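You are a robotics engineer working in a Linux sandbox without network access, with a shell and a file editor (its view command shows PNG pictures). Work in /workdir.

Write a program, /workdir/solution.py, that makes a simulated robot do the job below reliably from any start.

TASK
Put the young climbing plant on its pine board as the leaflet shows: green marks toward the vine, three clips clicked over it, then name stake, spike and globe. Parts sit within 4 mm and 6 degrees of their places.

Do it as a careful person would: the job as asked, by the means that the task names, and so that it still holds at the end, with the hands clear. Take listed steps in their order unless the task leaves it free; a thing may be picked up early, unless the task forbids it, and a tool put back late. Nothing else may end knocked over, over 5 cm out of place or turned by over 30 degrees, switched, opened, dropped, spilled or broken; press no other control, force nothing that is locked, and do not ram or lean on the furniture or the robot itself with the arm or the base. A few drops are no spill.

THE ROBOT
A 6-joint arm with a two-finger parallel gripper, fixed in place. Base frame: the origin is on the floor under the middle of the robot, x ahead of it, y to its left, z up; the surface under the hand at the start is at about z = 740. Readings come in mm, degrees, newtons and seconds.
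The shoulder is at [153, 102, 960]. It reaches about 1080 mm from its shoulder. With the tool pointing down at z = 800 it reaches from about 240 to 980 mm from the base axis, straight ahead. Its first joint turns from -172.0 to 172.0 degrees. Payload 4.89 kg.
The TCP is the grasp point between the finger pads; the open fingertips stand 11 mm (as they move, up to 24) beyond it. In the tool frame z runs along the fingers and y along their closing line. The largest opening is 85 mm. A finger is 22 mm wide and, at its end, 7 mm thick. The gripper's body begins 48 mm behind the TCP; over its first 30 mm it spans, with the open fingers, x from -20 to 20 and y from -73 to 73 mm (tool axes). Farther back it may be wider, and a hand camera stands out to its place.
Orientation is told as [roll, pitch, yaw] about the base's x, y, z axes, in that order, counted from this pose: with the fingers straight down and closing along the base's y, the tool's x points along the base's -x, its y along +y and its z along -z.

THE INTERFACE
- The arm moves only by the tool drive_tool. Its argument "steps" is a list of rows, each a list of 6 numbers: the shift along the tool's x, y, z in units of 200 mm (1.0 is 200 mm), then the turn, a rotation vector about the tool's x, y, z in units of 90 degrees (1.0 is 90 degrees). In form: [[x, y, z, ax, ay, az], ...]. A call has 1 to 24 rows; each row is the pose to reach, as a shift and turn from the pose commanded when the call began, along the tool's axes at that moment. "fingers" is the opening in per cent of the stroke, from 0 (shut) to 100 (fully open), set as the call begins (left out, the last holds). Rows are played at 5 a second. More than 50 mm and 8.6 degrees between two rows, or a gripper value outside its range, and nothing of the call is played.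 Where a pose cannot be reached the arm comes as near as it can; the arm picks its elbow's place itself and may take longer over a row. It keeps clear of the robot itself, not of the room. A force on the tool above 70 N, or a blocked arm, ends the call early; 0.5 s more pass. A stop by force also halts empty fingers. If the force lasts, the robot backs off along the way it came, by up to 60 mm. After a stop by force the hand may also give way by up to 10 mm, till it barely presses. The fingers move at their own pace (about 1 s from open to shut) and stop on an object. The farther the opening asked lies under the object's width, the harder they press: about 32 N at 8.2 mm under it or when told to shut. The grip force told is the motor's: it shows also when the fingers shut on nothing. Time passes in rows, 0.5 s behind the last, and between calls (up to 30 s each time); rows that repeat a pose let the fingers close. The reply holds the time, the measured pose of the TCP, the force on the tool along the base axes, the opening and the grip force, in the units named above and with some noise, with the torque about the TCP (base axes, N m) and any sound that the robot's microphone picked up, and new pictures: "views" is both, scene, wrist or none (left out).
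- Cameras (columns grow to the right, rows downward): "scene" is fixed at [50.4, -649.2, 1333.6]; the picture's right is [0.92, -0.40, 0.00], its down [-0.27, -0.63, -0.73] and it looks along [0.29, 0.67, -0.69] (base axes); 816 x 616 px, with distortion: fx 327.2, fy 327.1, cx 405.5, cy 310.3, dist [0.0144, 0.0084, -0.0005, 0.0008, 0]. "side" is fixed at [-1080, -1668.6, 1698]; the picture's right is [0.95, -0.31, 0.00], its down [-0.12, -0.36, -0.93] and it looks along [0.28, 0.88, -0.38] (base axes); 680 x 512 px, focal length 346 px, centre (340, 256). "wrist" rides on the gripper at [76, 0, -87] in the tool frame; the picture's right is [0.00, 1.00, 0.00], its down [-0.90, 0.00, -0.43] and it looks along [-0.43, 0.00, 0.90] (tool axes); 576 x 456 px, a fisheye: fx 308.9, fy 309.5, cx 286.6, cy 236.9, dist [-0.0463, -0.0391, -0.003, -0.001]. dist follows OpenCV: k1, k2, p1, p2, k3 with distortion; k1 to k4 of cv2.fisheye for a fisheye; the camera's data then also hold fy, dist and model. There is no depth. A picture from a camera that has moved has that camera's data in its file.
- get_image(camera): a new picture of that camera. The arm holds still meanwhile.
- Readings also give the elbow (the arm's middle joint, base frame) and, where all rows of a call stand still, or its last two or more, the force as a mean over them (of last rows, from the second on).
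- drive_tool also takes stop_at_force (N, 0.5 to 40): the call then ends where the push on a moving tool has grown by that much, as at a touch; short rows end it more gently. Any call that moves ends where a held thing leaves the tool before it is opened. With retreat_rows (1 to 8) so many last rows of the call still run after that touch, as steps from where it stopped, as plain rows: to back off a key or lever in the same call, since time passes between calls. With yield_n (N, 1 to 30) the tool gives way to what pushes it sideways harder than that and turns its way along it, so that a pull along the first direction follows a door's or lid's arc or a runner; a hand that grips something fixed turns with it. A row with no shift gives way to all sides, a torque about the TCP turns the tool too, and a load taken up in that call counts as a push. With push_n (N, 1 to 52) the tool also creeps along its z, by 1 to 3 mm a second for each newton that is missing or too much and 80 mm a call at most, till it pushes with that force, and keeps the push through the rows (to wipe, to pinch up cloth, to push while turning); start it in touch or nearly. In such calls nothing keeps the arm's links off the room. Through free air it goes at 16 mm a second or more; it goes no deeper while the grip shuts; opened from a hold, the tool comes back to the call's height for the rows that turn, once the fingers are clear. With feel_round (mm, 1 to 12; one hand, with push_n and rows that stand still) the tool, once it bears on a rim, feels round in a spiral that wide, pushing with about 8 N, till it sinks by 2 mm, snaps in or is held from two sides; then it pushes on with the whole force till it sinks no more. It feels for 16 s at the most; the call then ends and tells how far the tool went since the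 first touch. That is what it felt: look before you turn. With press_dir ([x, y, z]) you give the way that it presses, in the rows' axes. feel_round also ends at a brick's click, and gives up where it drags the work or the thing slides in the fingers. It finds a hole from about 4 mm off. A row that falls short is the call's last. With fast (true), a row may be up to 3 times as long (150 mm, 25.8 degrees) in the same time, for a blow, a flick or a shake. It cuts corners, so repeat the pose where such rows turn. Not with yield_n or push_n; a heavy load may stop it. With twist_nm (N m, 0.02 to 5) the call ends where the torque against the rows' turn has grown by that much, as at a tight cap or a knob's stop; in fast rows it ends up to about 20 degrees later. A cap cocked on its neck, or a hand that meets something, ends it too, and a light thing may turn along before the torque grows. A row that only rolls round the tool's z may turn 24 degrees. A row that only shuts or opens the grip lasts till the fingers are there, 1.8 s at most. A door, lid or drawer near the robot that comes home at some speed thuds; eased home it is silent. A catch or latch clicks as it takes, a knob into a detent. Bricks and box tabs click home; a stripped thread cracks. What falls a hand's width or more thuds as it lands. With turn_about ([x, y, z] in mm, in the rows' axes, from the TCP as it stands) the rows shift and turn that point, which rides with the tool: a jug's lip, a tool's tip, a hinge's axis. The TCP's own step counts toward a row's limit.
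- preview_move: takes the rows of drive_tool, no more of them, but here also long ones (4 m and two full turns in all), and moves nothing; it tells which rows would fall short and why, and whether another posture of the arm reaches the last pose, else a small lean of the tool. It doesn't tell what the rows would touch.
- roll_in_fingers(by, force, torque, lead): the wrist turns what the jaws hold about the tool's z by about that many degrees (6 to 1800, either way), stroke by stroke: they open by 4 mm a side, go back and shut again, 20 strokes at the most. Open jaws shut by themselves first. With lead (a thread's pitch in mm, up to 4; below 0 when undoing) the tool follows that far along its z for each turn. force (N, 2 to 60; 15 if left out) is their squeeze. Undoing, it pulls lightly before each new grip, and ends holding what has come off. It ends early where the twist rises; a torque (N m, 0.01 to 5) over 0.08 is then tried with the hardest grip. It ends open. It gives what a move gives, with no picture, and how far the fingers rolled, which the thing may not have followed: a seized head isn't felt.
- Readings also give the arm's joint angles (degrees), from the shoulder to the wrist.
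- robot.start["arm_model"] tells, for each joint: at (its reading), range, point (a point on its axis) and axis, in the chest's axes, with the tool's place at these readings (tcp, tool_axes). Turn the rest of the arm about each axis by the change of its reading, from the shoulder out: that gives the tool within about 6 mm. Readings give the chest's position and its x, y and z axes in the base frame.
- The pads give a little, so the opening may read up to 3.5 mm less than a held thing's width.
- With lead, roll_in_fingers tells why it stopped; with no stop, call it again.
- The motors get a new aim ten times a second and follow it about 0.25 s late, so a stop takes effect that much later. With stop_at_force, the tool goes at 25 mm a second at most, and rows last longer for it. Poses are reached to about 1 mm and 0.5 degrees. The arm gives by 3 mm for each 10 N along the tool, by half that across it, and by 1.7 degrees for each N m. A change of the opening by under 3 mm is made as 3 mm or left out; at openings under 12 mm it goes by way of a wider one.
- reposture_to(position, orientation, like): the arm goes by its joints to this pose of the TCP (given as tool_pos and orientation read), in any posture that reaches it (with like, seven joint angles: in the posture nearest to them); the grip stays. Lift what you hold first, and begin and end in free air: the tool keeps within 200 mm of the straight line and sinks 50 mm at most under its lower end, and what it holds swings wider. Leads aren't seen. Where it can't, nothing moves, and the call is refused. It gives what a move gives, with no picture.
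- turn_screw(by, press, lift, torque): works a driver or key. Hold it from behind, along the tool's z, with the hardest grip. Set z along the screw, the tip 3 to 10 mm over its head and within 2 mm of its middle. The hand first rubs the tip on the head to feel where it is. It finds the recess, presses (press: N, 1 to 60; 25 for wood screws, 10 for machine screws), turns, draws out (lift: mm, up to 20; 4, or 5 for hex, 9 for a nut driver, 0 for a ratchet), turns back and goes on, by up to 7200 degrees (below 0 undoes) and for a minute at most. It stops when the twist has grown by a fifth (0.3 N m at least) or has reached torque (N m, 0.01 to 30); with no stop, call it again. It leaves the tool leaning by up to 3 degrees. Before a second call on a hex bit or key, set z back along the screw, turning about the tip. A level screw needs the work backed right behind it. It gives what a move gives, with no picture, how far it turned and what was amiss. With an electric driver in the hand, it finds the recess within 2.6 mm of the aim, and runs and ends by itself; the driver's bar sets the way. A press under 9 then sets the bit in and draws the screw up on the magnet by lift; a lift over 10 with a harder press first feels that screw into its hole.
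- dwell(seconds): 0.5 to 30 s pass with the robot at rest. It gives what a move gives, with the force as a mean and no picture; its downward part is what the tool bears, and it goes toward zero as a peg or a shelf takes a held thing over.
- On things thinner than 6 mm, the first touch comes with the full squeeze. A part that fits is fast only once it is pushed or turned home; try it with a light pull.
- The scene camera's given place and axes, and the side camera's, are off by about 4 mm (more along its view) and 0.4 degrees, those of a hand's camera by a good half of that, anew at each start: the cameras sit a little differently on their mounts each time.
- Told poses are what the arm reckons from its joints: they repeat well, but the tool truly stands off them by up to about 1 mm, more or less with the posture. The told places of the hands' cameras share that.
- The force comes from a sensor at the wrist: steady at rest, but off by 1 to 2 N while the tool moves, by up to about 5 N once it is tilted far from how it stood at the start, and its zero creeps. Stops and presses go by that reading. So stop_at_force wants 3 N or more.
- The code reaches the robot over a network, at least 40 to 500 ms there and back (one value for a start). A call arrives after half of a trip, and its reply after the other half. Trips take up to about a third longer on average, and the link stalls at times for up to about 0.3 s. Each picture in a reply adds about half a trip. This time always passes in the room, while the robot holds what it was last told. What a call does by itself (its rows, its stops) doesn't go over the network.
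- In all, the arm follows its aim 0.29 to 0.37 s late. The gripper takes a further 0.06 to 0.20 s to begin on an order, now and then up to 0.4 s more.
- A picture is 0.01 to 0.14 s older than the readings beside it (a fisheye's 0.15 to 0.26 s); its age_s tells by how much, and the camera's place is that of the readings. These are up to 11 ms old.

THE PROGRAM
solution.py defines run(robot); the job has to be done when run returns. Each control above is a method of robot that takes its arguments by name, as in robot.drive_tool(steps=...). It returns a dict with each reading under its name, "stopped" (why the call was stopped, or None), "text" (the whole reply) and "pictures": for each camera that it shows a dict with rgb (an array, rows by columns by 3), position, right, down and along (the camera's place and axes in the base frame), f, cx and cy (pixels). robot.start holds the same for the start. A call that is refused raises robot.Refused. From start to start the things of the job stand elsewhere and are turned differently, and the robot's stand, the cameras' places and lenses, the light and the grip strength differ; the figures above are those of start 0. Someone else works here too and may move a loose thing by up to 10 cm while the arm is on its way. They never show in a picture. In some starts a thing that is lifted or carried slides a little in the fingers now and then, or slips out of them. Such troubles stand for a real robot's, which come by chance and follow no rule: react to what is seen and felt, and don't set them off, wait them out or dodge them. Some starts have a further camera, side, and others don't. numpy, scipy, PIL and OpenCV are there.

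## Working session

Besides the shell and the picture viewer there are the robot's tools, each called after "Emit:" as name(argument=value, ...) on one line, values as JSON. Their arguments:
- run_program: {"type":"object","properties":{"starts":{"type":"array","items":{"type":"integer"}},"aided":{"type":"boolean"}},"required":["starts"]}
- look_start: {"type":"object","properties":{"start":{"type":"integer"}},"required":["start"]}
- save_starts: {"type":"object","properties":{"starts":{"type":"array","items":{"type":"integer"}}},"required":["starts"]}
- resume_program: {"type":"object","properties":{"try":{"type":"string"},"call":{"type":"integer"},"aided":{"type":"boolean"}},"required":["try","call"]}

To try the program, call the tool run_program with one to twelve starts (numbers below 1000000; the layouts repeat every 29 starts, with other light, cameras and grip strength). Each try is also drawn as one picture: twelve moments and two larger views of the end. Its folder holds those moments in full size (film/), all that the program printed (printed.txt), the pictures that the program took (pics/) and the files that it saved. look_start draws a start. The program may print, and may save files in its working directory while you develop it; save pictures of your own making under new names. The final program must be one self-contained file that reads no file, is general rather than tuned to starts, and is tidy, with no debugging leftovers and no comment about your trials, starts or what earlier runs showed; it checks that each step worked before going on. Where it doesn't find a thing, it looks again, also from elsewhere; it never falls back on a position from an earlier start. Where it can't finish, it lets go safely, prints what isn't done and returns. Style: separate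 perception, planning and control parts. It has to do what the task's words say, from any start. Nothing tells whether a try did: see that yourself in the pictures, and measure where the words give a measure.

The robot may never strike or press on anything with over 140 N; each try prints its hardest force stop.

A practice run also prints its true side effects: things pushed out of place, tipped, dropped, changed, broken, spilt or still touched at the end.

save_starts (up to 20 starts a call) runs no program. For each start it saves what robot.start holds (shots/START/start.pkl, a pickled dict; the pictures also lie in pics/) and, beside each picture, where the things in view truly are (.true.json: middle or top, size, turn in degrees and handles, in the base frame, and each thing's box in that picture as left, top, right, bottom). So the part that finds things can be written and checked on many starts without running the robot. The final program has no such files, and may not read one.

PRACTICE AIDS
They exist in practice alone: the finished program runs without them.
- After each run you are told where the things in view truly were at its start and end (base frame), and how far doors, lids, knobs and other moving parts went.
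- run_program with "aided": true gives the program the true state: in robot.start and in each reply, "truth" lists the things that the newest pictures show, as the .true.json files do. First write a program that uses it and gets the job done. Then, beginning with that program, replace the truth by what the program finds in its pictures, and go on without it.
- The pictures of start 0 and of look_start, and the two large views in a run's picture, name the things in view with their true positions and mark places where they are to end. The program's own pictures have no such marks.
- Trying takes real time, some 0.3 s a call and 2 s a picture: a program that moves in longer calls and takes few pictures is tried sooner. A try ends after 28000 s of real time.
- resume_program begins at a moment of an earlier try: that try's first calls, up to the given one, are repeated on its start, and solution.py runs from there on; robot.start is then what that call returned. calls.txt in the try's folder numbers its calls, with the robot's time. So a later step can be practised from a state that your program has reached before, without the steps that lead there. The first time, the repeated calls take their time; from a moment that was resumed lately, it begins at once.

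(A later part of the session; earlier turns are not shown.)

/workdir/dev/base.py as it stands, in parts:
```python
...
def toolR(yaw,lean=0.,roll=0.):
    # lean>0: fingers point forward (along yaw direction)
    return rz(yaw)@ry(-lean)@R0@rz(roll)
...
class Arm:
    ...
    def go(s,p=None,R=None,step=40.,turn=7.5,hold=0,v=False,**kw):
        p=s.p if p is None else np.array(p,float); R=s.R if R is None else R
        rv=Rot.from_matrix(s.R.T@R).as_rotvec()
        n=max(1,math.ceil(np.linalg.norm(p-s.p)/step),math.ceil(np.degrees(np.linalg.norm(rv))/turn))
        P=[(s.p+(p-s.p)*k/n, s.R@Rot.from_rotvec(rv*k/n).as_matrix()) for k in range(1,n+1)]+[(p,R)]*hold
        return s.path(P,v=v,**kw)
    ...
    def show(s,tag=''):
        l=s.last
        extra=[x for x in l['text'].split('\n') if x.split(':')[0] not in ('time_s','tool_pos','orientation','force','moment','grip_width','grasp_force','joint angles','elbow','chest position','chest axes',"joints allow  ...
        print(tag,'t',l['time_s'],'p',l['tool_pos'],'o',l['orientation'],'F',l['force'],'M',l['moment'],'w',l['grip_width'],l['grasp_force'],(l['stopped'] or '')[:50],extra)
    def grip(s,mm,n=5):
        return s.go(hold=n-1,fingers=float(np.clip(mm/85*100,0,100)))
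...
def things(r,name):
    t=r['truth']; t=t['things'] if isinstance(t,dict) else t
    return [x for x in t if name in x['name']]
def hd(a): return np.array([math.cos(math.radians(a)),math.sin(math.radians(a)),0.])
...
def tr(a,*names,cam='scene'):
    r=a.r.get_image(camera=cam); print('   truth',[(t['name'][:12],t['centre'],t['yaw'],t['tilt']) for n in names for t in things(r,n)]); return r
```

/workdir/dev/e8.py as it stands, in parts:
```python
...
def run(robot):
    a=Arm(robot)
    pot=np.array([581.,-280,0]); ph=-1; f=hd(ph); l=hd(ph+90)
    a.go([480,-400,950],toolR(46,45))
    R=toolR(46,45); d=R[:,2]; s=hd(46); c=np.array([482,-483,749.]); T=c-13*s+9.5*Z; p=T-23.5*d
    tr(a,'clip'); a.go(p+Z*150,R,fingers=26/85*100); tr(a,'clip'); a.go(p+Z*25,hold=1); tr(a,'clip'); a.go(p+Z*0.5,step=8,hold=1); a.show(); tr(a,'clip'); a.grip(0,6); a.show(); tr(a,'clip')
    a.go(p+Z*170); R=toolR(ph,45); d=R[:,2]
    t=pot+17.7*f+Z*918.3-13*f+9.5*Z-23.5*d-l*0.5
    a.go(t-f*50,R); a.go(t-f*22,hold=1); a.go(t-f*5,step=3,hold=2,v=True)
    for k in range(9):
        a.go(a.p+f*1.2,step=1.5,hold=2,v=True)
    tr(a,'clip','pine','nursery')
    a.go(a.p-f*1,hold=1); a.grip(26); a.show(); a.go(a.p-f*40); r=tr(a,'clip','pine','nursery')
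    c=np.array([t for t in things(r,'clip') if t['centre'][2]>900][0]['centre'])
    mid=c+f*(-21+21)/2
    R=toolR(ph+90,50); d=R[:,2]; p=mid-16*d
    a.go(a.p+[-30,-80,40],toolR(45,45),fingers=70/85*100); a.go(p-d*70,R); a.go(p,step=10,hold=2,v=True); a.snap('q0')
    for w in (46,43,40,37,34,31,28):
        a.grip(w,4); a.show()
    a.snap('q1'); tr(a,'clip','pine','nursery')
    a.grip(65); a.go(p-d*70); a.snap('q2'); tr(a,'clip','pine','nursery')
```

Emit:
resume_program(try="runs/006_start0", call=37, aided=true)

```text
start 0: the program crashed; ended at 86 s after 28 calls; force stops 0; side effects: none; picture: runs/011_start0/film.png
truly, at the start (base frame, mm): filled nursery pot middle [581.0, -280.0, 811.0], turned -91.0 degrees; notched pine board middle [431.0, -66.0, 767.0], turned -1.0 degrees; young climbing plant middle [580.0, -30.0, 918.0], turned -91.0 degrees; white name stake middle [435.0, -627.0, 797.0], turned -91.0 degrees; clay watering spike middle [668.0, -480.0, 788.0], turned 149.0 degrees; blue watering globe middle [529.0, -553.0, 797.0], turned -31.0 degrees; green vine clip middle [478.0, -397.0, 756.0], turned -158.0 degrees; green vine clip middle [482.0, -483.0, 756.0], turned -44.0 degrees; green vine clip middle [366.0, -449.0, 754.0], turned -92.0 degrees; staking kit board middle [536.0, -279.0, 761.0], turned -91.0 degrees; staking leaflet middle [905.0, -414.0, 873.0], turned -104.0 degrees
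truly, at the end (base frame, mm): filled nursery pot middle [597.0, -271.0, 811.0], turned -106.0 degrees; notched pine board middle [629.0, -279.0, 979.0], turned -106.0 degrees; young climbing plant middle [580.0, -30.0, 918.0], turned -91.0 degrees; white name stake middle [435.0, -627.0, 797.0], turned -91.0 degrees; clay watering spike middle [668.0, -480.0, 788.0], turned 149.0 degrees; blue watering globe middle [529.0, -553.0, 797.0], turned -31.0 degrees; green vine clip middle [478.0, -397.0, 756.0], turned -158.0 degrees; green vine clip middle [587.0, -263.0, 833.0], turned -145.0 degrees; green vine clip middle [366.0, -449.0, 754.0], turned -92.0 degrees; staking kit board middle [536.0, -279.0, 761.0], turned -91.0 degrees; staking leaflet middle [905.0, -414.0, 873.0], turned -104.0 degrees
truly, parts that move: mailer right front ear turns from 90 (shut) to 0 (open) degrees: -0 at the start, -0 to -0 on the way, -0 at the end; mailer right inner wall turns from 90 (shut) to 0 (open) degrees: 0 at the start, 0 to 0 on the way, 0 at the end
3.6, -280.7, 945.1] o [-0.3, -44.8, -1.0] F [-2.9, -3.5, -2.1] M [0.46, -0.18, 0.5] w 12.0 32.2  ['mean force: [-3.0, -3.25, -2.14]']
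 t 70.9 p [565.8, -280.6, 944.9] o [-0.2, -44.9, -0.9] F [-3.2, -2.9, -1.0] M [0.48, -0.14, 0.56] w 12.0 31.9  ['mean force: [-2.95, -3.14, -1.23]']
 t 72.3 p [566.2, -280.9, 945.1] o [-0.2, -44.8, -0.9] F [-2.7, -2.9, -2.0] M [0.41, -0.18, 0.48] w 12.0 31.6  ['mean force: [-2.57, -2.83, -2.03]']
 t 73.7 p [568.0, -280.7, 945.4] o [-0.2, -44.8, -0.9] F [-2.8, -3.1, -1.7] M [0.4, -0.2, 0.46] w 12.0 31.8  ['mean force: [-2.96, -3.07, -1.7]']
 t 75.1 p [568.7, -280.6, 944.9] o [-0.2, -44.7, -0.9] F [-2.5, -2.6, -2.5] M [0.43, -0.11, 0.48] w 12.0 32.0  ['mean force: [-3.0, -2.98, -1.74]']
 t 76.5 p [570.2, -280.4, 944.7] o [-0.2, -44.9, -1.0] F [-0.5, -3.4, -2.1] M [0.41, -0.19, 0.42] w 12.0 32.0  ['mean force: [-2.06, -3.15, -1.73]']
 t 77.9 p [570.5, -280.6, 944.7] o [-0.2, -44.7, -0.9] F [-2.8, -2.6, -2.0] M [0.42, -0.14, 0.48] w 12.0 31.8  ['mean force: [-2.97, -2.62, -1.85]']
 t 79.2 p [571.8, -280.5, 944.7] o [-0.2, -44.8, -0.9] F [-3.1, -3.1, -1.4] M [0.45, -0.16, 0.5] w 12.0 31.7  ['mean force: [-3.17, -3.01, -1.4]']
 t 80.7 p [573.2, -281.2, 944.7] o [-0.2, -44.8, -0.9] F [-3.1, -2.6, -1.6] M [0.45, -0.21, 0.5] w 12.0 32.1  ['mean force: [-3.05, -2.46, -1.42]']
   truth [('green vine c', [478.0, -397.0, 756.0], -158.0, 90), ('green vine c', [604.0, -282.0, 925.0], -91.0, 90), ('green vine c', [366.0, -449.0, 754.0], -92.0, 111), ('notched pine', [629.0, -281.0, 979.0], -106.0, 89), ('filled nurse', [597.0, -271.0, 812.0], -106.0, 0)]
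 t 84.3 p [573.0, -281.2, 944.8] o [-0.3, -44.8, -0.9] F [-0.8, -3.4, -2.1] M [0.4, -0.25, 0.4] w 26.0 0.1  ['mean force: [-0.73, -3.38, -2.05]']
   truth [('green vine c', [478.0, -397.0, 756.0], -158.0, 90), ('green vine c', [587.0, -263.0, 833.0], -145.0, 159), ('green vine c', [366.0, -449.0, 754.0], -92.0, 111), ('notched pine', [629.0, -279.0, 979.0], -106.0, 89), ('filled nurse', [597.0, -271.0, 811.0], -106.0, 0)]
Traceback (most recent call last):
  File "solution.py", line 81, in run
    c=np.array([t for t in things(r,'clip') if t['centre'][2]>900][0]['centre'])
               ~~~~~~~~~~~~~~~~~~~~~~~~~~~~~~~~~~~~~~~~~~~~~~~~~~~^^^
IndexError: list index out of range
```

```bash
cd /workdir; R=$(ls -d runs/* | tail -1); cat $R/printed.txt | sed -e "s/('green vine c', \[478[^)]*), //; s/, ('green vine c', \[366[^)]*)//; s/ M \[[^]]*\]//" | cut -c1-200 | head -20
```

```text
   truth [('green vine c', [482.0, -483.0, 756.0], -44.0, 90)]
   truth [('green vine c', [482.0, -483.0, 756.0], -44.0, 90)]
   truth [('green vine c', [482.0, -483.0, 756.0], -44.0, 90)]
 t 57.3 p [460.4, -504.8, 775.8] o [0.1, -44.8, 45.8] F [-0.5, -4.1, -2.0] w 26.0 0.0  []
   truth [('green vine c', [482.0, -483.0, 756.0], -44.0, 90)]
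 t 60.0 p [460.4, -504.8, 775.9] o [0.1, -44.7, 45.8] F [-0.6, -4.1, -2.0] w 12.0 31.4  ['mean force: [-0.42, -4.14, -2.03]']
   truth [('green vine c', [482.0, -483.0, 756.0], -45.0, 90)]
 t 68.1 p [563.1, -280.3, 945.0] o [-0.3, -44.8, -1.0] F [-2.8, -3.0, -2.0] w 12.0 31.7  ['mean force: [-2.94, -3.08, -1.64]']
 t 69.5 p [563.6, -280.7, 945.1] o [-0.3, -44.8, -1.0] F [-2.9, -3.5, -2.1] w 12.0 32.2  ['mean force: [-3.0, -3.25, -2.14]']
 t 70.9 p [565.8, -280.6, 944.9] o [-0.2, -44.9, -0.9] F [-3.2, -2.9, -1.0] w 12.0 31.9  ['mean force: [-2.95, -3.14, -1.23]']
 t 72.3 p [566.2, -280.9, 945.1] o [-0.2, -44.8, -0.9] F [-2.7, -2.9, -2.0] w 12.0 31.6  ['mean force: [-2.57, -2.83, -2.03]']
 t 73.7 p [568.0, -280.7, 945.4] o [-0.2, -44.8, -0.9] F [-2.8, -3.1, -1.7] w 12.0 31.8  ['mean force: [-2.96, -3.07, -1.7]']
 t 75.1 p [568.7, -280.6, 944.9] o [-0.2, -44.7, -0.9] F [-2.5, -2.6, -2.5] w 12.0 32.0  ['mean force: [-3.0, -2.98, -1.74]']
 t 76.5 p [570.2, -280.4, 944.7] o [-0.2, -44.9, -1.0] F [-0.5, -3.4, -2.1] w 12.0 32.0  ['mean force: [-2.06, -3.15, -1.73]']
 t 77.9 p [570.5, -280.6, 944.7] o [-0.2, -44.7, -0.9] F [-2.8, -2.6, -2.0] w 12.0 31.8  ['mean force: [-2.97, -2.62, -1.85]']
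 t 79.2 p [571.8, -280.5, 944.7] o [-0.2, -44.8, -0.9] F [-3.1, -3.1, -1.4] w 12.0 31.7  ['mean force: [-3.17, -3.01, -1.4]']
 t 80.7 p [573.2, -281.2, 944.7] o [-0.2, -44.8, -0.9] F [-3.1, -2.6, -1.6] w 12.0 32.1  ['mean force: [-3.05, -2.46, -1.42]']
   truth [('green vine c', [604.0, -282.0, 925.0], -91.0, 90), ('notched pine', [629.0, -281.0, 979.0], -106.0, 89), ('filled nurse', [597.0, -271.0, 812.0], -106.0, 0)]
 t 84.3 p [573.0, -281.2, 944.8] o [-0.3, -44.8, -0.9] F [-0.8, -3.4, -2.1] w 26.0 0.1  ['mean force: [-0.73, -3.38, -2.05]']
   truth [('green vine c', [587.0, -263.0, 833.0], -145.0, 159), ('notched pine', [629.0, -279.0, 979.0], -106.0, 89), ('filled nurse', [597.0, -271.0, 811.0], -106.0, 0)]
```

```bash
cd /workdir; sed -i 's/-23.5\*d-l\*0.5/-23.5*d+l*0.8/' dev/e8.py; python3 - <<'E'
s=open('dev/base.py').read()
s=s.replace("for n in names for t in things(r,n)])","for n in names for t in things(r,n) if not(n=='clip' and t['centre'][2]<800)])").replace("'M',l['moment'],","")
open('dev/base.py','w').write(s)
E
cat dev/base.py dev/e8.py > solution.py
```

```text
(no output)
```

Emit:
resume_program(try="runs/006_start0", call=37, aided=true)

```text
start 0: the program ran to its end; ended at 109 s after 45 calls; force stops 0; side effects: none; picture: runs/012_start0/film.png
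truly, at the start (base frame, mm): filled nursery pot middle [581.0, -280.0, 811.0], turned -91.0 degrees; notched pine board middle [431.0, -66.0, 767.0], turned -1.0 degrees; young climbing plant middle [580.0, -30.0, 918.0], turned -91.0 degrees; white name stake middle [435.0, -627.0, 797.0], turned -91.0 degrees; clay watering spike middle [668.0, -480.0, 788.0], turned 149.0 degrees; blue watering globe middle [529.0, -553.0, 797.0], turned -31.0 degrees; green vine clip middle [478.0, -397.0, 756.0], turned -158.0 degrees; green vine clip middle [482.0, -483.0, 756.0], turned -44.0 degrees; green vine clip middle [366.0, -449.0, 754.0], turned -92.0 degrees; staking kit board middle [536.0, -279.0, 761.0], turned -91.0 degrees; staking leaflet middle [905.0, -414.0, 873.0], turned -104.0 degrees
truly, at the end (base frame, mm): filled nursery pot middle [585.0, -280.0, 811.0], turned -91.0 degrees; notched pine board middle [618.0, -281.0, 979.0], turned -91.0 degrees; young climbing plant middle [580.0, -30.0, 918.0], turned -91.0 degrees; white name stake middle [435.0, -627.0, 797.0], turned -91.0 degrees; clay watering spike middle [668.0, -480.0, 788.0], turned 149.0 degrees; blue watering globe middle [529.0, -553.0, 797.0], turned -31.0 degrees; green vine clip middle [478.0, -397.0, 756.0], turned -158.0 degrees; green vine clip middle [602.0, -280.0, 924.0], turned -92.0 degrees; green vine clip middle [366.0, -449.0, 754.0], turned -92.0 degrees; staking kit board middle [536.0, -279.0, 761.0], turned -91.0 degrees; staking leaflet middle [905.0, -414.0, 873.0], turned -104.0 degrees
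truly, parts that move: mailer right front ear turns from 90 (shut) to 0 (open) degrees: -0 at the start, -0 to -0 on the way, -0 at the end; mailer right inner wall turns from 90 (shut) to 0 (open) degrees: 0 at the start, 0 to 0 on the way, 0 at the end
 [-0.6, -3.6, -2.1] w 12.0 31.8  ['mean force: [-0.59, -3.59, -2.12]']
 t 74.8 p [568.5, -279.5, 944.8] o [0.1, -44.8, -1.2] F [-2.8, -3.7, -1.9] w 12.0 32.0  ['mean force: [-2.88, -3.74, -1.83]']
 t 76.2 p [569.9, -279.4, 945.2] o [0.2, -44.8, -1.1] F [-3.7, -3.5, -2.0] w 12.0 32.0  ['mean force: [-3.71, -3.57, -1.9]']
 t 77.6 p [569.9, -279.4, 945.1] o [0.2, -44.8, -1.1] F [-3.6, -3.6, -2.1] w 12.0 31.8  ['mean force: [-3.66, -3.64, -2.02]']
 t 79.0 p [571.6, -279.4, 945.1] o [0.2, -44.8, -1.2] F [-3.8, -3.4, -1.6] w 12.0 32.5  ['mean force: [-3.69, -3.51, -1.76]']
 t 80.3 p [572.5, -279.8, 944.8] o [0.1, -44.8, -1.1] F [-4.1, -3.3, 0.0] w 12.0 31.5  ['mean force: [-4.05, -3.3, -0.06]']
   truth [('green vine c', [603.0, -280.0, 924.0], -91.0, 90), ('notched pine', [618.0, -280.0, 979.0], -92.0, 89), ('filled nurse', [585.0, -280.0, 812.0], -92.0, 0)]
 t 84.0 p [572.4, -279.7, 944.9] o [0.2, -44.9, -1.1] F [-0.6, -3.4, -1.7] w 26.0 0.1  ['mean force: [-0.79, -3.5, -1.77]']
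   truth [('green vine c', [603.0, -280.0, 924.0], -92.0, 89), ('notched pine', [618.0, -281.0, 979.0], -91.0, 89), ('filled nurse', [585.0, -280.0, 811.0], -91.0, 0)]
 t 92.1 p [602.0, -292.4, 934.5] o [0.0, -49.9, 88.8] F [-0.7, -2.6, -3.0] w 70.4 0.0  ['mean force: [-0.73, -2.43, -3.26]']
 t 94.3 p [602.0, -292.5, 934.5] o [0.0, -49.9, 88.8] F [-0.8, -2.5, -3.0] w 46.5 0.1  ['mean force: [-0.82, -2.5, -3.08]']
 t 95.9 p [602.0, -292.5, 934.5] o [0.0, -49.9, 88.8] F [-0.9, -2.3, -3.0] w 43.2 0.1  ['mean force: [-0.83, -2.53, -3.08]']
 t 97.5 p [602.0, -292.5, 934.5] o [0.0, -49.9, 88.8] F [-0.8, -2.5, -3.2] w 42.3 5.1  ['mean force: [-0.86, -2.59, -3.03]']
 t 99.3 p [602.0, -292.5, 934.5] o [0.0, -49.9, 88.8] F [-0.7, -2.7, -2.9] w 42.3 17.0  ['mean force: [-0.88, -2.58, -2.94]']
 t 100.9 p [602.0, -292.5, 934.5] o [0.0, -49.9, 88.8] F [-0.7, -2.7, -2.9] w 42.3 25.2  ['mean force: [-0.89, -2.62, -2.89]']
 t 102.5 p [602.0, -292.5, 934.5] o [0.0, -49.9, 88.8] F [-0.9, -2.4, -3.1] w 42.3 31.4  ['mean force: [-0.85, -2.58, -2.86]']
 t 104.1 p [602.0, -292.5, 934.5] o [0.0, -49.9, 88.8] F [-0.9, -2.6, -2.9] w 42.3 31.9  ['mean force: [-0.86, -2.57, -2.81]']
   truth [('green vine c', [603.0, -280.0, 924.0], -92.0, 89), ('notched pine', [618.0, -281.0, 979.0], -91.0, 89), ('filled nurse', [585.0, -280.0, 811.0], -91.0, 0)]
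   truth [('green vine c', [602.0, -280.0, 924.0], -92.0, 89), ('notched pine', [618.0, -281.0, 979.0], -91.0, 89), ('filled nurse', [585.0, -280.0, 811.0], -91.0, 0)]
```

```bash
cd /workdir; R=$(ls -d runs/* | tail -1); cat $R/printed.txt | cut -c1-200 | sed -n 8,21p
```

```text
 t 67.8 p [563.9, -279.1, 944.7] o [0.2, -44.9, -1.1] F [-0.7, -3.7, -2.2] w 12.0 32.0  ['mean force: [-0.7, -3.63, -2.13]']
 t 69.2 p [564.9, -279.5, 944.6] o [0.2, -44.9, -1.1] F [-0.5, -3.6, -2.3] w 12.0 32.2  ['mean force: [-0.49, -3.64, -2.17]']
 t 70.6 p [566.3, -279.0, 944.6] o [0.2, -44.9, -1.1] F [-0.6, -3.6, -1.9] w 12.0 31.5  ['mean force: [-0.55, -3.7, -1.92]']
 t 72.0 p [567.1, -279.4, 944.4] o [0.2, -44.9, -1.1] F [-0.6, -3.7, -2.2] w 12.0 31.8  ['mean force: [-0.5, -3.61, -2.16]']
 t 73.4 p [568.1, -279.7, 944.7] o [0.2, -44.9, -1.1] F [-0.6, -3.6, -2.1] w 12.0 31.8  ['mean force: [-0.59, -3.59, -2.12]']
 t 74.8 p [568.5, -279.5, 944.8] o [0.1, -44.8, -1.2] F [-2.8, -3.7, -1.9] w 12.0 32.0  ['mean force: [-2.88, -3.74, -1.83]']
 t 76.2 p [569.9, -279.4, 945.2] o [0.2, -44.8, -1.1] F [-3.7, -3.5, -2.0] w 12.0 32.0  ['mean force: [-3.71, -3.57, -1.9]']
 t 77.6 p [569.9, -279.4, 945.1] o [0.2, -44.8, -1.1] F [-3.6, -3.6, -2.1] w 12.0 31.8  ['mean force: [-3.66, -3.64, -2.02]']
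 t 79.0 p [571.6, -279.4, 945.1] o [0.2, -44.8, -1.2] F [-3.8, -3.4, -1.6] w 12.0 32.5  ['mean force: [-3.69, -3.51, -1.76]']
 t 80.3 p [572.5, -279.8, 944.8] o [0.1, -44.8, -1.1] F [-4.1, -3.3, 0.0] w 12.0 31.5  ['mean force: [-4.05, -3.3, -0.06]']
   truth [('green vine c', [603.0, -280.0, 924.0], -91.0, 90), ('notched pine', [618.0, -280.0, 979.0], -92.0, 89), ('filled nurse', [585.0, -280.0, 812.0], -92.0, 0)]
 t 84.0 p [572.4, -279.7, 944.9] o [0.2, -44.9, -1.1] F [-0.6, -3.4, -1.7] w 26.0 0.1  ['mean force: [-0.79, -3.5, -1.77]']
   truth [('green vine c', [603.0, -280.0, 924.0], -92.0, 89), ('notched pine', [618.0, -281.0, 979.0], -91.0, 89), ('filled nurse', [585.0, -280.0, 811.0], -91.0, 0)]
 t 92.1 p [602.0, -292.4, 934.5] o [0.0, -49.9, 88.8] F [-0.7, -2.6, -3.0] w 70.4 0.0  ['mean force: [-0.73, -2.43, -3.26]']
```

```bash
cd /workdir; tail -1 runs/012_start0/calls.txt; cat > dev/e9.py <<'E'
def run(robot):
    a=Arm(robot)
    ph=-1; f=hd(ph); l=hd(ph+90)
    R=toolR(ph,45)
    p=np.array([572.0,-279.6,944.5])
    a.go([520,-350,990],toolR(40,45)); a.go(p-40*f,R,fingers=26/85*100); a.go(p,step=8,hold=1); a.grip(0,6); a.show()
    for k in range(12):
        a.go(a.p-f*1.0,step=1.5,hold=2,v=True)
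        if k in (3,7): tr(a,'clip','pine','nursery')
    tr(a,'clip','pine','nursery')
    a.go(a.p-f*25); a.go([500,-420,950],toolR(0,10)); a.grip(40,8); print(a.last['text'], a.last.keys())
E
cat dev/base.py dev/e9.py > solution.py
```

```text
82 108.4 s get_image
```

Emit:
resume_program(try="runs/012_start0", call=82, aided=true)

```text
start 0: the program ran to its end; ended at 140 s after 22 calls; force stops 0; side effects: none; picture: runs/013_start0/film.png
truly, at the start (base frame, mm): filled nursery pot middle [581.0, -280.0, 811.0], turned -91.0 degrees; notched pine board middle [431.0, -66.0, 767.0], turned -1.0 degrees; young climbing plant middle [580.0, -30.0, 918.0], turned -91.0 degrees; white name stake middle [435.0, -627.0, 797.0], turned -91.0 degrees; clay watering spike middle [668.0, -480.0, 788.0], turned 149.0 degrees; blue watering globe middle [529.0, -553.0, 797.0], turned -31.0 degrees; green vine clip middle [478.0, -397.0, 756.0], turned -158.0 degrees; green vine clip middle [482.0, -483.0, 756.0], turned -44.0 degrees; green vine clip middle [366.0, -449.0, 754.0], turned -92.0 degrees; staking kit board middle [536.0, -279.0, 761.0], turned -91.0 degrees; staking leaflet middle [905.0, -414.0, 873.0], turned -104.0 degrees
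truly, at the end (base frame, mm): filled nursery pot middle [585.0, -280.0, 811.0], turned -91.0 degrees; notched pine board middle [614.0, -281.0, 979.0], turned -91.0 degrees; young climbing plant middle [580.0, -30.0, 918.0], turned -91.0 degrees; white name stake middle [435.0, -627.0, 797.0], turned -91.0 degrees; clay watering spike middle [668.0, -480.0, 788.0], turned 149.0 degrees; blue watering globe middle [529.0, -553.0, 797.0], turned -31.0 degrees; green vine clip middle [478.0, -397.0, 756.0], turned -158.0 degrees; green vine clip middle [386.0, -309.0, 756.0], turned 54.0 degrees; green vine clip middle [366.0, -449.0, 754.0], turned -92.0 degrees; staking kit board middle [536.0, -279.0, 761.0], turned -91.0 degrees; staking leaflet middle [905.0, -414.0, 873.0], turned -104.0 degrees
truly, parts that move: mailer right front ear turns from 90 (shut) to 0 (open) degrees: -0 at the start, -0 to -0 on the way, -0 at the end; mailer right inner wall turns from 90 (shut) to 0 (open) degrees: 0 at the start, 0 to 0 on the way, 0 at the end
mean force: [-0.71, -3.48, -1.88]']
 t 121.3 p [569.2, -280.0, 944.5] o [0.1, -44.9, -0.9] F [-0.5, -3.1, -2.0] w 12.0 31.9  ['mean force: [-0.45, -3.32, -1.78]']
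 t 122.7 p [568.2, -279.3, 944.7] o [0.1, -44.9, -0.9] F [-0.2, -3.5, -2.0] w 12.0 32.2  ['mean force: [-0.3, -3.62, -1.94]']
   truth [('green vine c', [598.0, -280.0, 924.0], -92.0, 89), ('notched pine', [617.0, -281.0, 979.0], -91.0, 89), ('filled nurse', [585.0, -280.0, 811.0], -91.0, 0)]
 t 124.5 p [566.7, -279.8, 944.5] o [0.1, -44.9, -0.9] F [-0.4, -3.4, -1.7] w 12.0 32.0  ['mean force: [-0.33, -3.57, -1.76]']
 t 125.9 p [565.9, -279.4, 944.4] o [0.1, -44.9, -0.9] F [-0.4, -3.7, -2.0] w 12.0 32.2  ['mean force: [-0.42, -3.6, -1.87]']
 t 127.3 p [565.9, -279.4, 944.4] o [0.1, -44.9, -0.9] F [-0.4, -3.6, -1.9] w 12.0 31.4  ['mean force: [-0.41, -3.65, -1.93]']
 t 128.7 p [564.7, -279.9, 944.4] o [0.1, -44.9, -0.9] F [-0.2, -3.3, -1.7] w 12.0 31.8  ['mean force: [-0.12, -3.4, -1.75]']
   truth [('green vine c', [595.0, -281.0, 924.0], -92.0, 89), ('notched pine', [615.0, -282.0, 979.0], -91.0, 90), ('filled nurse', [585.0, -280.0, 811.0], -91.0, 0)]
 t 130.3 p [563.7, -279.5, 944.5] o [0.1, -44.9, -0.9] F [-0.3, -3.6, -1.8] w 12.0 32.1  ['mean force: [-0.1, -3.46, -1.85]']
 t 131.8 p [562.8, -279.1, 944.5] o [0.1, -44.9, -0.9] F [-0.2, -3.4, -1.7] w 12.0 31.5  ['mean force: [-0.12, -3.28, -1.69]']
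 t 133.1 p [561.5, -279.7, 944.6] o [0.1, -44.9, -0.9] F [0.0, -3.4, -1.7] w 12.0 31.3  ['mean force: [-0.27, -3.38, -1.9]']
 t 134.5 p [560.5, -279.2, 944.5] o [0.1, -44.9, -0.9] F [-0.4, -3.7, -1.9] w 12.0 31.8  ['mean force: [-0.41, -3.44, -1.86]']
   truth [('green vine c', [591.0, -280.0, 924.0], -92.0, 89), ('notched pine', [614.0, -281.0, 979.0], -91.0, 90), ('filled nurse', [585.0, -280.0, 811.0], -91.0, 0)]
time_s: 140.4
tool_pos: [500.4, -419.9, 950.8]
orientation: [0.1, -9.8, 0.0]
force: [0.3, -0.6, -0.2]
mean force: [0.3, -0.57, -0.26]
moment: [0.1, 0.05, 0.02]
grip_width: 40.0
grasp_force: 0.1
joint angles: [-59.8, 16.4, 0.0, 102.1, 123.3, 81.5, -59.4]
elbow: [125.8, -100.1, 1367.9]
joints allow a turn about the tool's z of: [230.0, -110.0]
chest position: [-0.0, 0.2, 960.0]
chest axes: [[1.0, 0.0, 0.0], [0.0, 1.0, 0.0], [0.0, 0.0, 1.0]] dict_keys(['stopped', 'text', 'time_s', 'tool_pos', 'orientation', 'force', 'mean force', 'moment', 'grip_width', 'grasp_force', 'joint angles', 'elbow', "joints allow a turn about the tool's z of", 'chest position', 'chest axes', 'truth', 'pictures'])
```

```bash
cd /workdir; R=$(ls -d runs/* | tail -1); cat $R/printed.txt | cut -c1-200 | sed -n 1,10p
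```

```text
 t 117.1 p [572.3, -279.2, 944.6] o [0.1, -44.9, -0.9] F [-0.8, -3.7, -1.8] w 12.0 32.0  ['mean force: [-0.97, -3.67, -1.92]']
 t 118.5 p [571.1, -279.8, 944.4] o [0.1, -44.9, -0.9] F [-0.6, -3.6, -2.0] w 12.0 32.0  ['mean force: [-0.75, -3.64, -1.99]']
 t 119.9 p [570.1, -279.4, 944.6] o [0.1, -44.9, -0.9] F [-0.6, -3.3, -1.9] w 12.0 32.0  ['mean force: [-0.71, -3.48, -1.88]']
 t 121.3 p [569.2, -280.0, 944.5] o [0.1, -44.9, -0.9] F [-0.5, -3.1, -2.0] w 12.0 31.9  ['mean force: [-0.45, -3.32, -1.78]']
 t 122.7 p [568.2, -279.3, 944.7] o [0.1, -44.9, -0.9] F [-0.2, -3.5, -2.0] w 12.0 32.2  ['mean force: [-0.3, -3.62, -1.94]']
   truth [('green vine c', [598.0, -280.0, 924.0], -92.0, 89), ('notched pine', [617.0, -281.0, 979.0], -91.0, 89), ('filled nurse', [585.0, -280.0, 811.0], -91.0, 0)]
 t 124.5 p [566.7, -279.8, 944.5] o [0.1, -44.9, -0.9] F [-0.4, -3.4, -1.7] w 12.0 32.0  ['mean force: [-0.33, -3.57, -1.76]']
 t 125.9 p [565.9, -279.4, 944.4] o [0.1, -44.9, -0.9] F [-0.4, -3.7, -2.0] w 12.0 32.2  ['mean force: [-0.42, -3.6, -1.87]']
 t 127.3 p [565.9, -279.4, 944.4] o [0.1, -44.9, -0.9] F [-0.4, -3.6, -1.9] w 12.0 31.4  ['mean force: [-0.41, -3.65, -1.93]']
 t 128.7 p [564.7, -279.9, 944.4] o [0.1, -44.9, -0.9] F [-0.2, -3.3, -1.7] w 12.0 31.8  ['mean force: [-0.12, -3.4, -1.75]']
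```

```bash
cd /workdir; ls; ls dev runs; cat dev/base.py
```

```text
dev
pics
runs
shots
solution.py
start0
v
dev:
base.py
cal1.py
cam0.py
e1.py
e2.py
e3.py
e4.py
e5.py
e6.py
e7.py
e8.py
e9.py
ls.py
ls2.py
m.py
meas.py
meas2.py
meas3.py
mount0.npy

runs:
003_start0
004_start0
005_start0
006_start0
007_start0
008_start0
009_start0
010_start0
011_start0
012_start0
013_start0
import math, pickle
import numpy as np, cv2
from scipy.spatial.transform import Rotation as Rot
R0=np.diag([-1.,1.,-1.])
def unit(v):
    v=np.asarray(v,float); return v/np.linalg.norm(v)
def rot_of(o): return Rot.from_euler('xyz',o,degrees=True).as_matrix()@R0
def rpy_of(R): return Rot.from_matrix(R@R0.T).as_euler('xyz',degrees=True)
def rz(a): return Rot.from_euler('z',a,degrees=True).as_matrix()
def ry(a): return Rot.from_euler('y',a,degrees=True).as_matrix()
def rx(a): return Rot.from_euler('x',a,degrees=True).as_matrix()
def toolR(yaw,lean=0.,roll=0.):
    # lean>0: fingers point forward (along yaw direction)
    return rz(yaw)@ry(-lean)@R0@rz(roll)
CAM_P=np.array([76.,0,-87.]); CAM_A=unit([-0.43,0,0.903])
class Arm:
    def __init__(s,robot):
        s.r=robot; s.last=robot.start; s.sync(); s.n=0; s.log=[]
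    def sync(s):
        s.p=np.array(s.last['tool_pos'],float); s.R=rot_of(s.last['orientation'])
    @property
    def pos(s): return np.array(s.last['tool_pos'],float)
    @property
    def F(s): return np.array(s.last['force'],float)
    def rows(s,poses):
        return [list(map(float,np.r_[s.R.T@(p-s.p)/200, Rot.from_matrix(s.R.T@R).as_rotvec(degrees=True)/90])) for p,R in poses]
    def go(s,p=None,R=None,step=40.,turn=7.5,hold=0,v=False,**kw):
        p=s.p if p is None else np.array(p,float); R=s.R if R is None else R
        rv=Rot.from_matrix(s.R.T@R).as_rotvec()
        n=max(1,math.ceil(np.linalg.norm(p-s.p)/step),math.ceil(np.degrees(np.linalg.norm(rv))/turn))
        P=[(s.p+(p-s.p)*k/n, s.R@Rot.from_rotvec(rv*k/n).as_matrix()) for k in range(1,n+1)]+[(p,R)]*hold
        return s.path(P,v=v,**kw)
    def path(s,P,v=False,**kw):
        for i in range(0,len(P),24):
            c=P[i:i+24]
            s.last=s.r.drive_tool(steps=s.rows(c),**kw)
            s.p,s.R=c[-1]
            if v: s.show()
            if s.last['stopped'] or 'push_n' in kw or 'yield_n' in kw:
                if not v and s.last['stopped']: print('STOP',s.last['stopped'])
                s.sync(); break
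        e=np.linalg.norm(s.pos-s.p)
        if e>4: print('off by',e,s.last['text']); s.sync()
        return s.last
    def show(s,tag=''):
        l=s.last
        extra=[x for x in l['text'].split('\n') if x.split(':')[0] not in ('time_s','tool_pos','orientation','force','moment','grip_width','grasp_force','joint angles','elbow','chest position','chest axes',"joints allow a turn about the tool's z of") and not x.startswith('stopped')]
        print(tag,'t',l['time_s'],'p',l['tool_pos'],'o',l['orientation'],'F',l['force'],'w',l['grip_width'],l['grasp_force'],(l['stopped'] or '')[:50],extra)
    def grip(s,mm,n=5):
        return s.go(hold=n-1,fingers=float(np.clip(mm/85*100,0,100)))
    def snap(s,name,cam='wrist'):
        r=s.r.get_image(camera=cam)
        d=dict(r['pictures'][cam]); d['tool_pos']=s.last['tool_pos']; d['orientation']=s.last['orientation']; d['truth']=r.get('truth'); d['grip']=s.last['grip_width']
        pickle.dump(d,open(f'{name}.pkl','wb')); 
        return r
    def look(s,target,dist,yaw,lean):
        R=toolR(yaw,lean); c=np.array(target,float)-dist*(R@CAM_A)
        return c-R@CAM_P,R
def things(r,name):
    t=r['truth']; t=t['things'] if isinstance(t,dict) else t
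    return [x for x in t if name in x['name']]
def hd(a): return np.array([math.cos(math.radians(a)),math.sin(math.radians(a)),0.])
Z=np.array([0,0,1.])
def tr(a,*names,cam='scene'):
    r=a.r.get_image(camera=cam); print('   truth',[(t['name'][:12],t['centre'],t['yaw'],t['tilt']) for n in names for t in things(r,n) if not(n=='clip' and t['centre'][2]<800)]); return r
```

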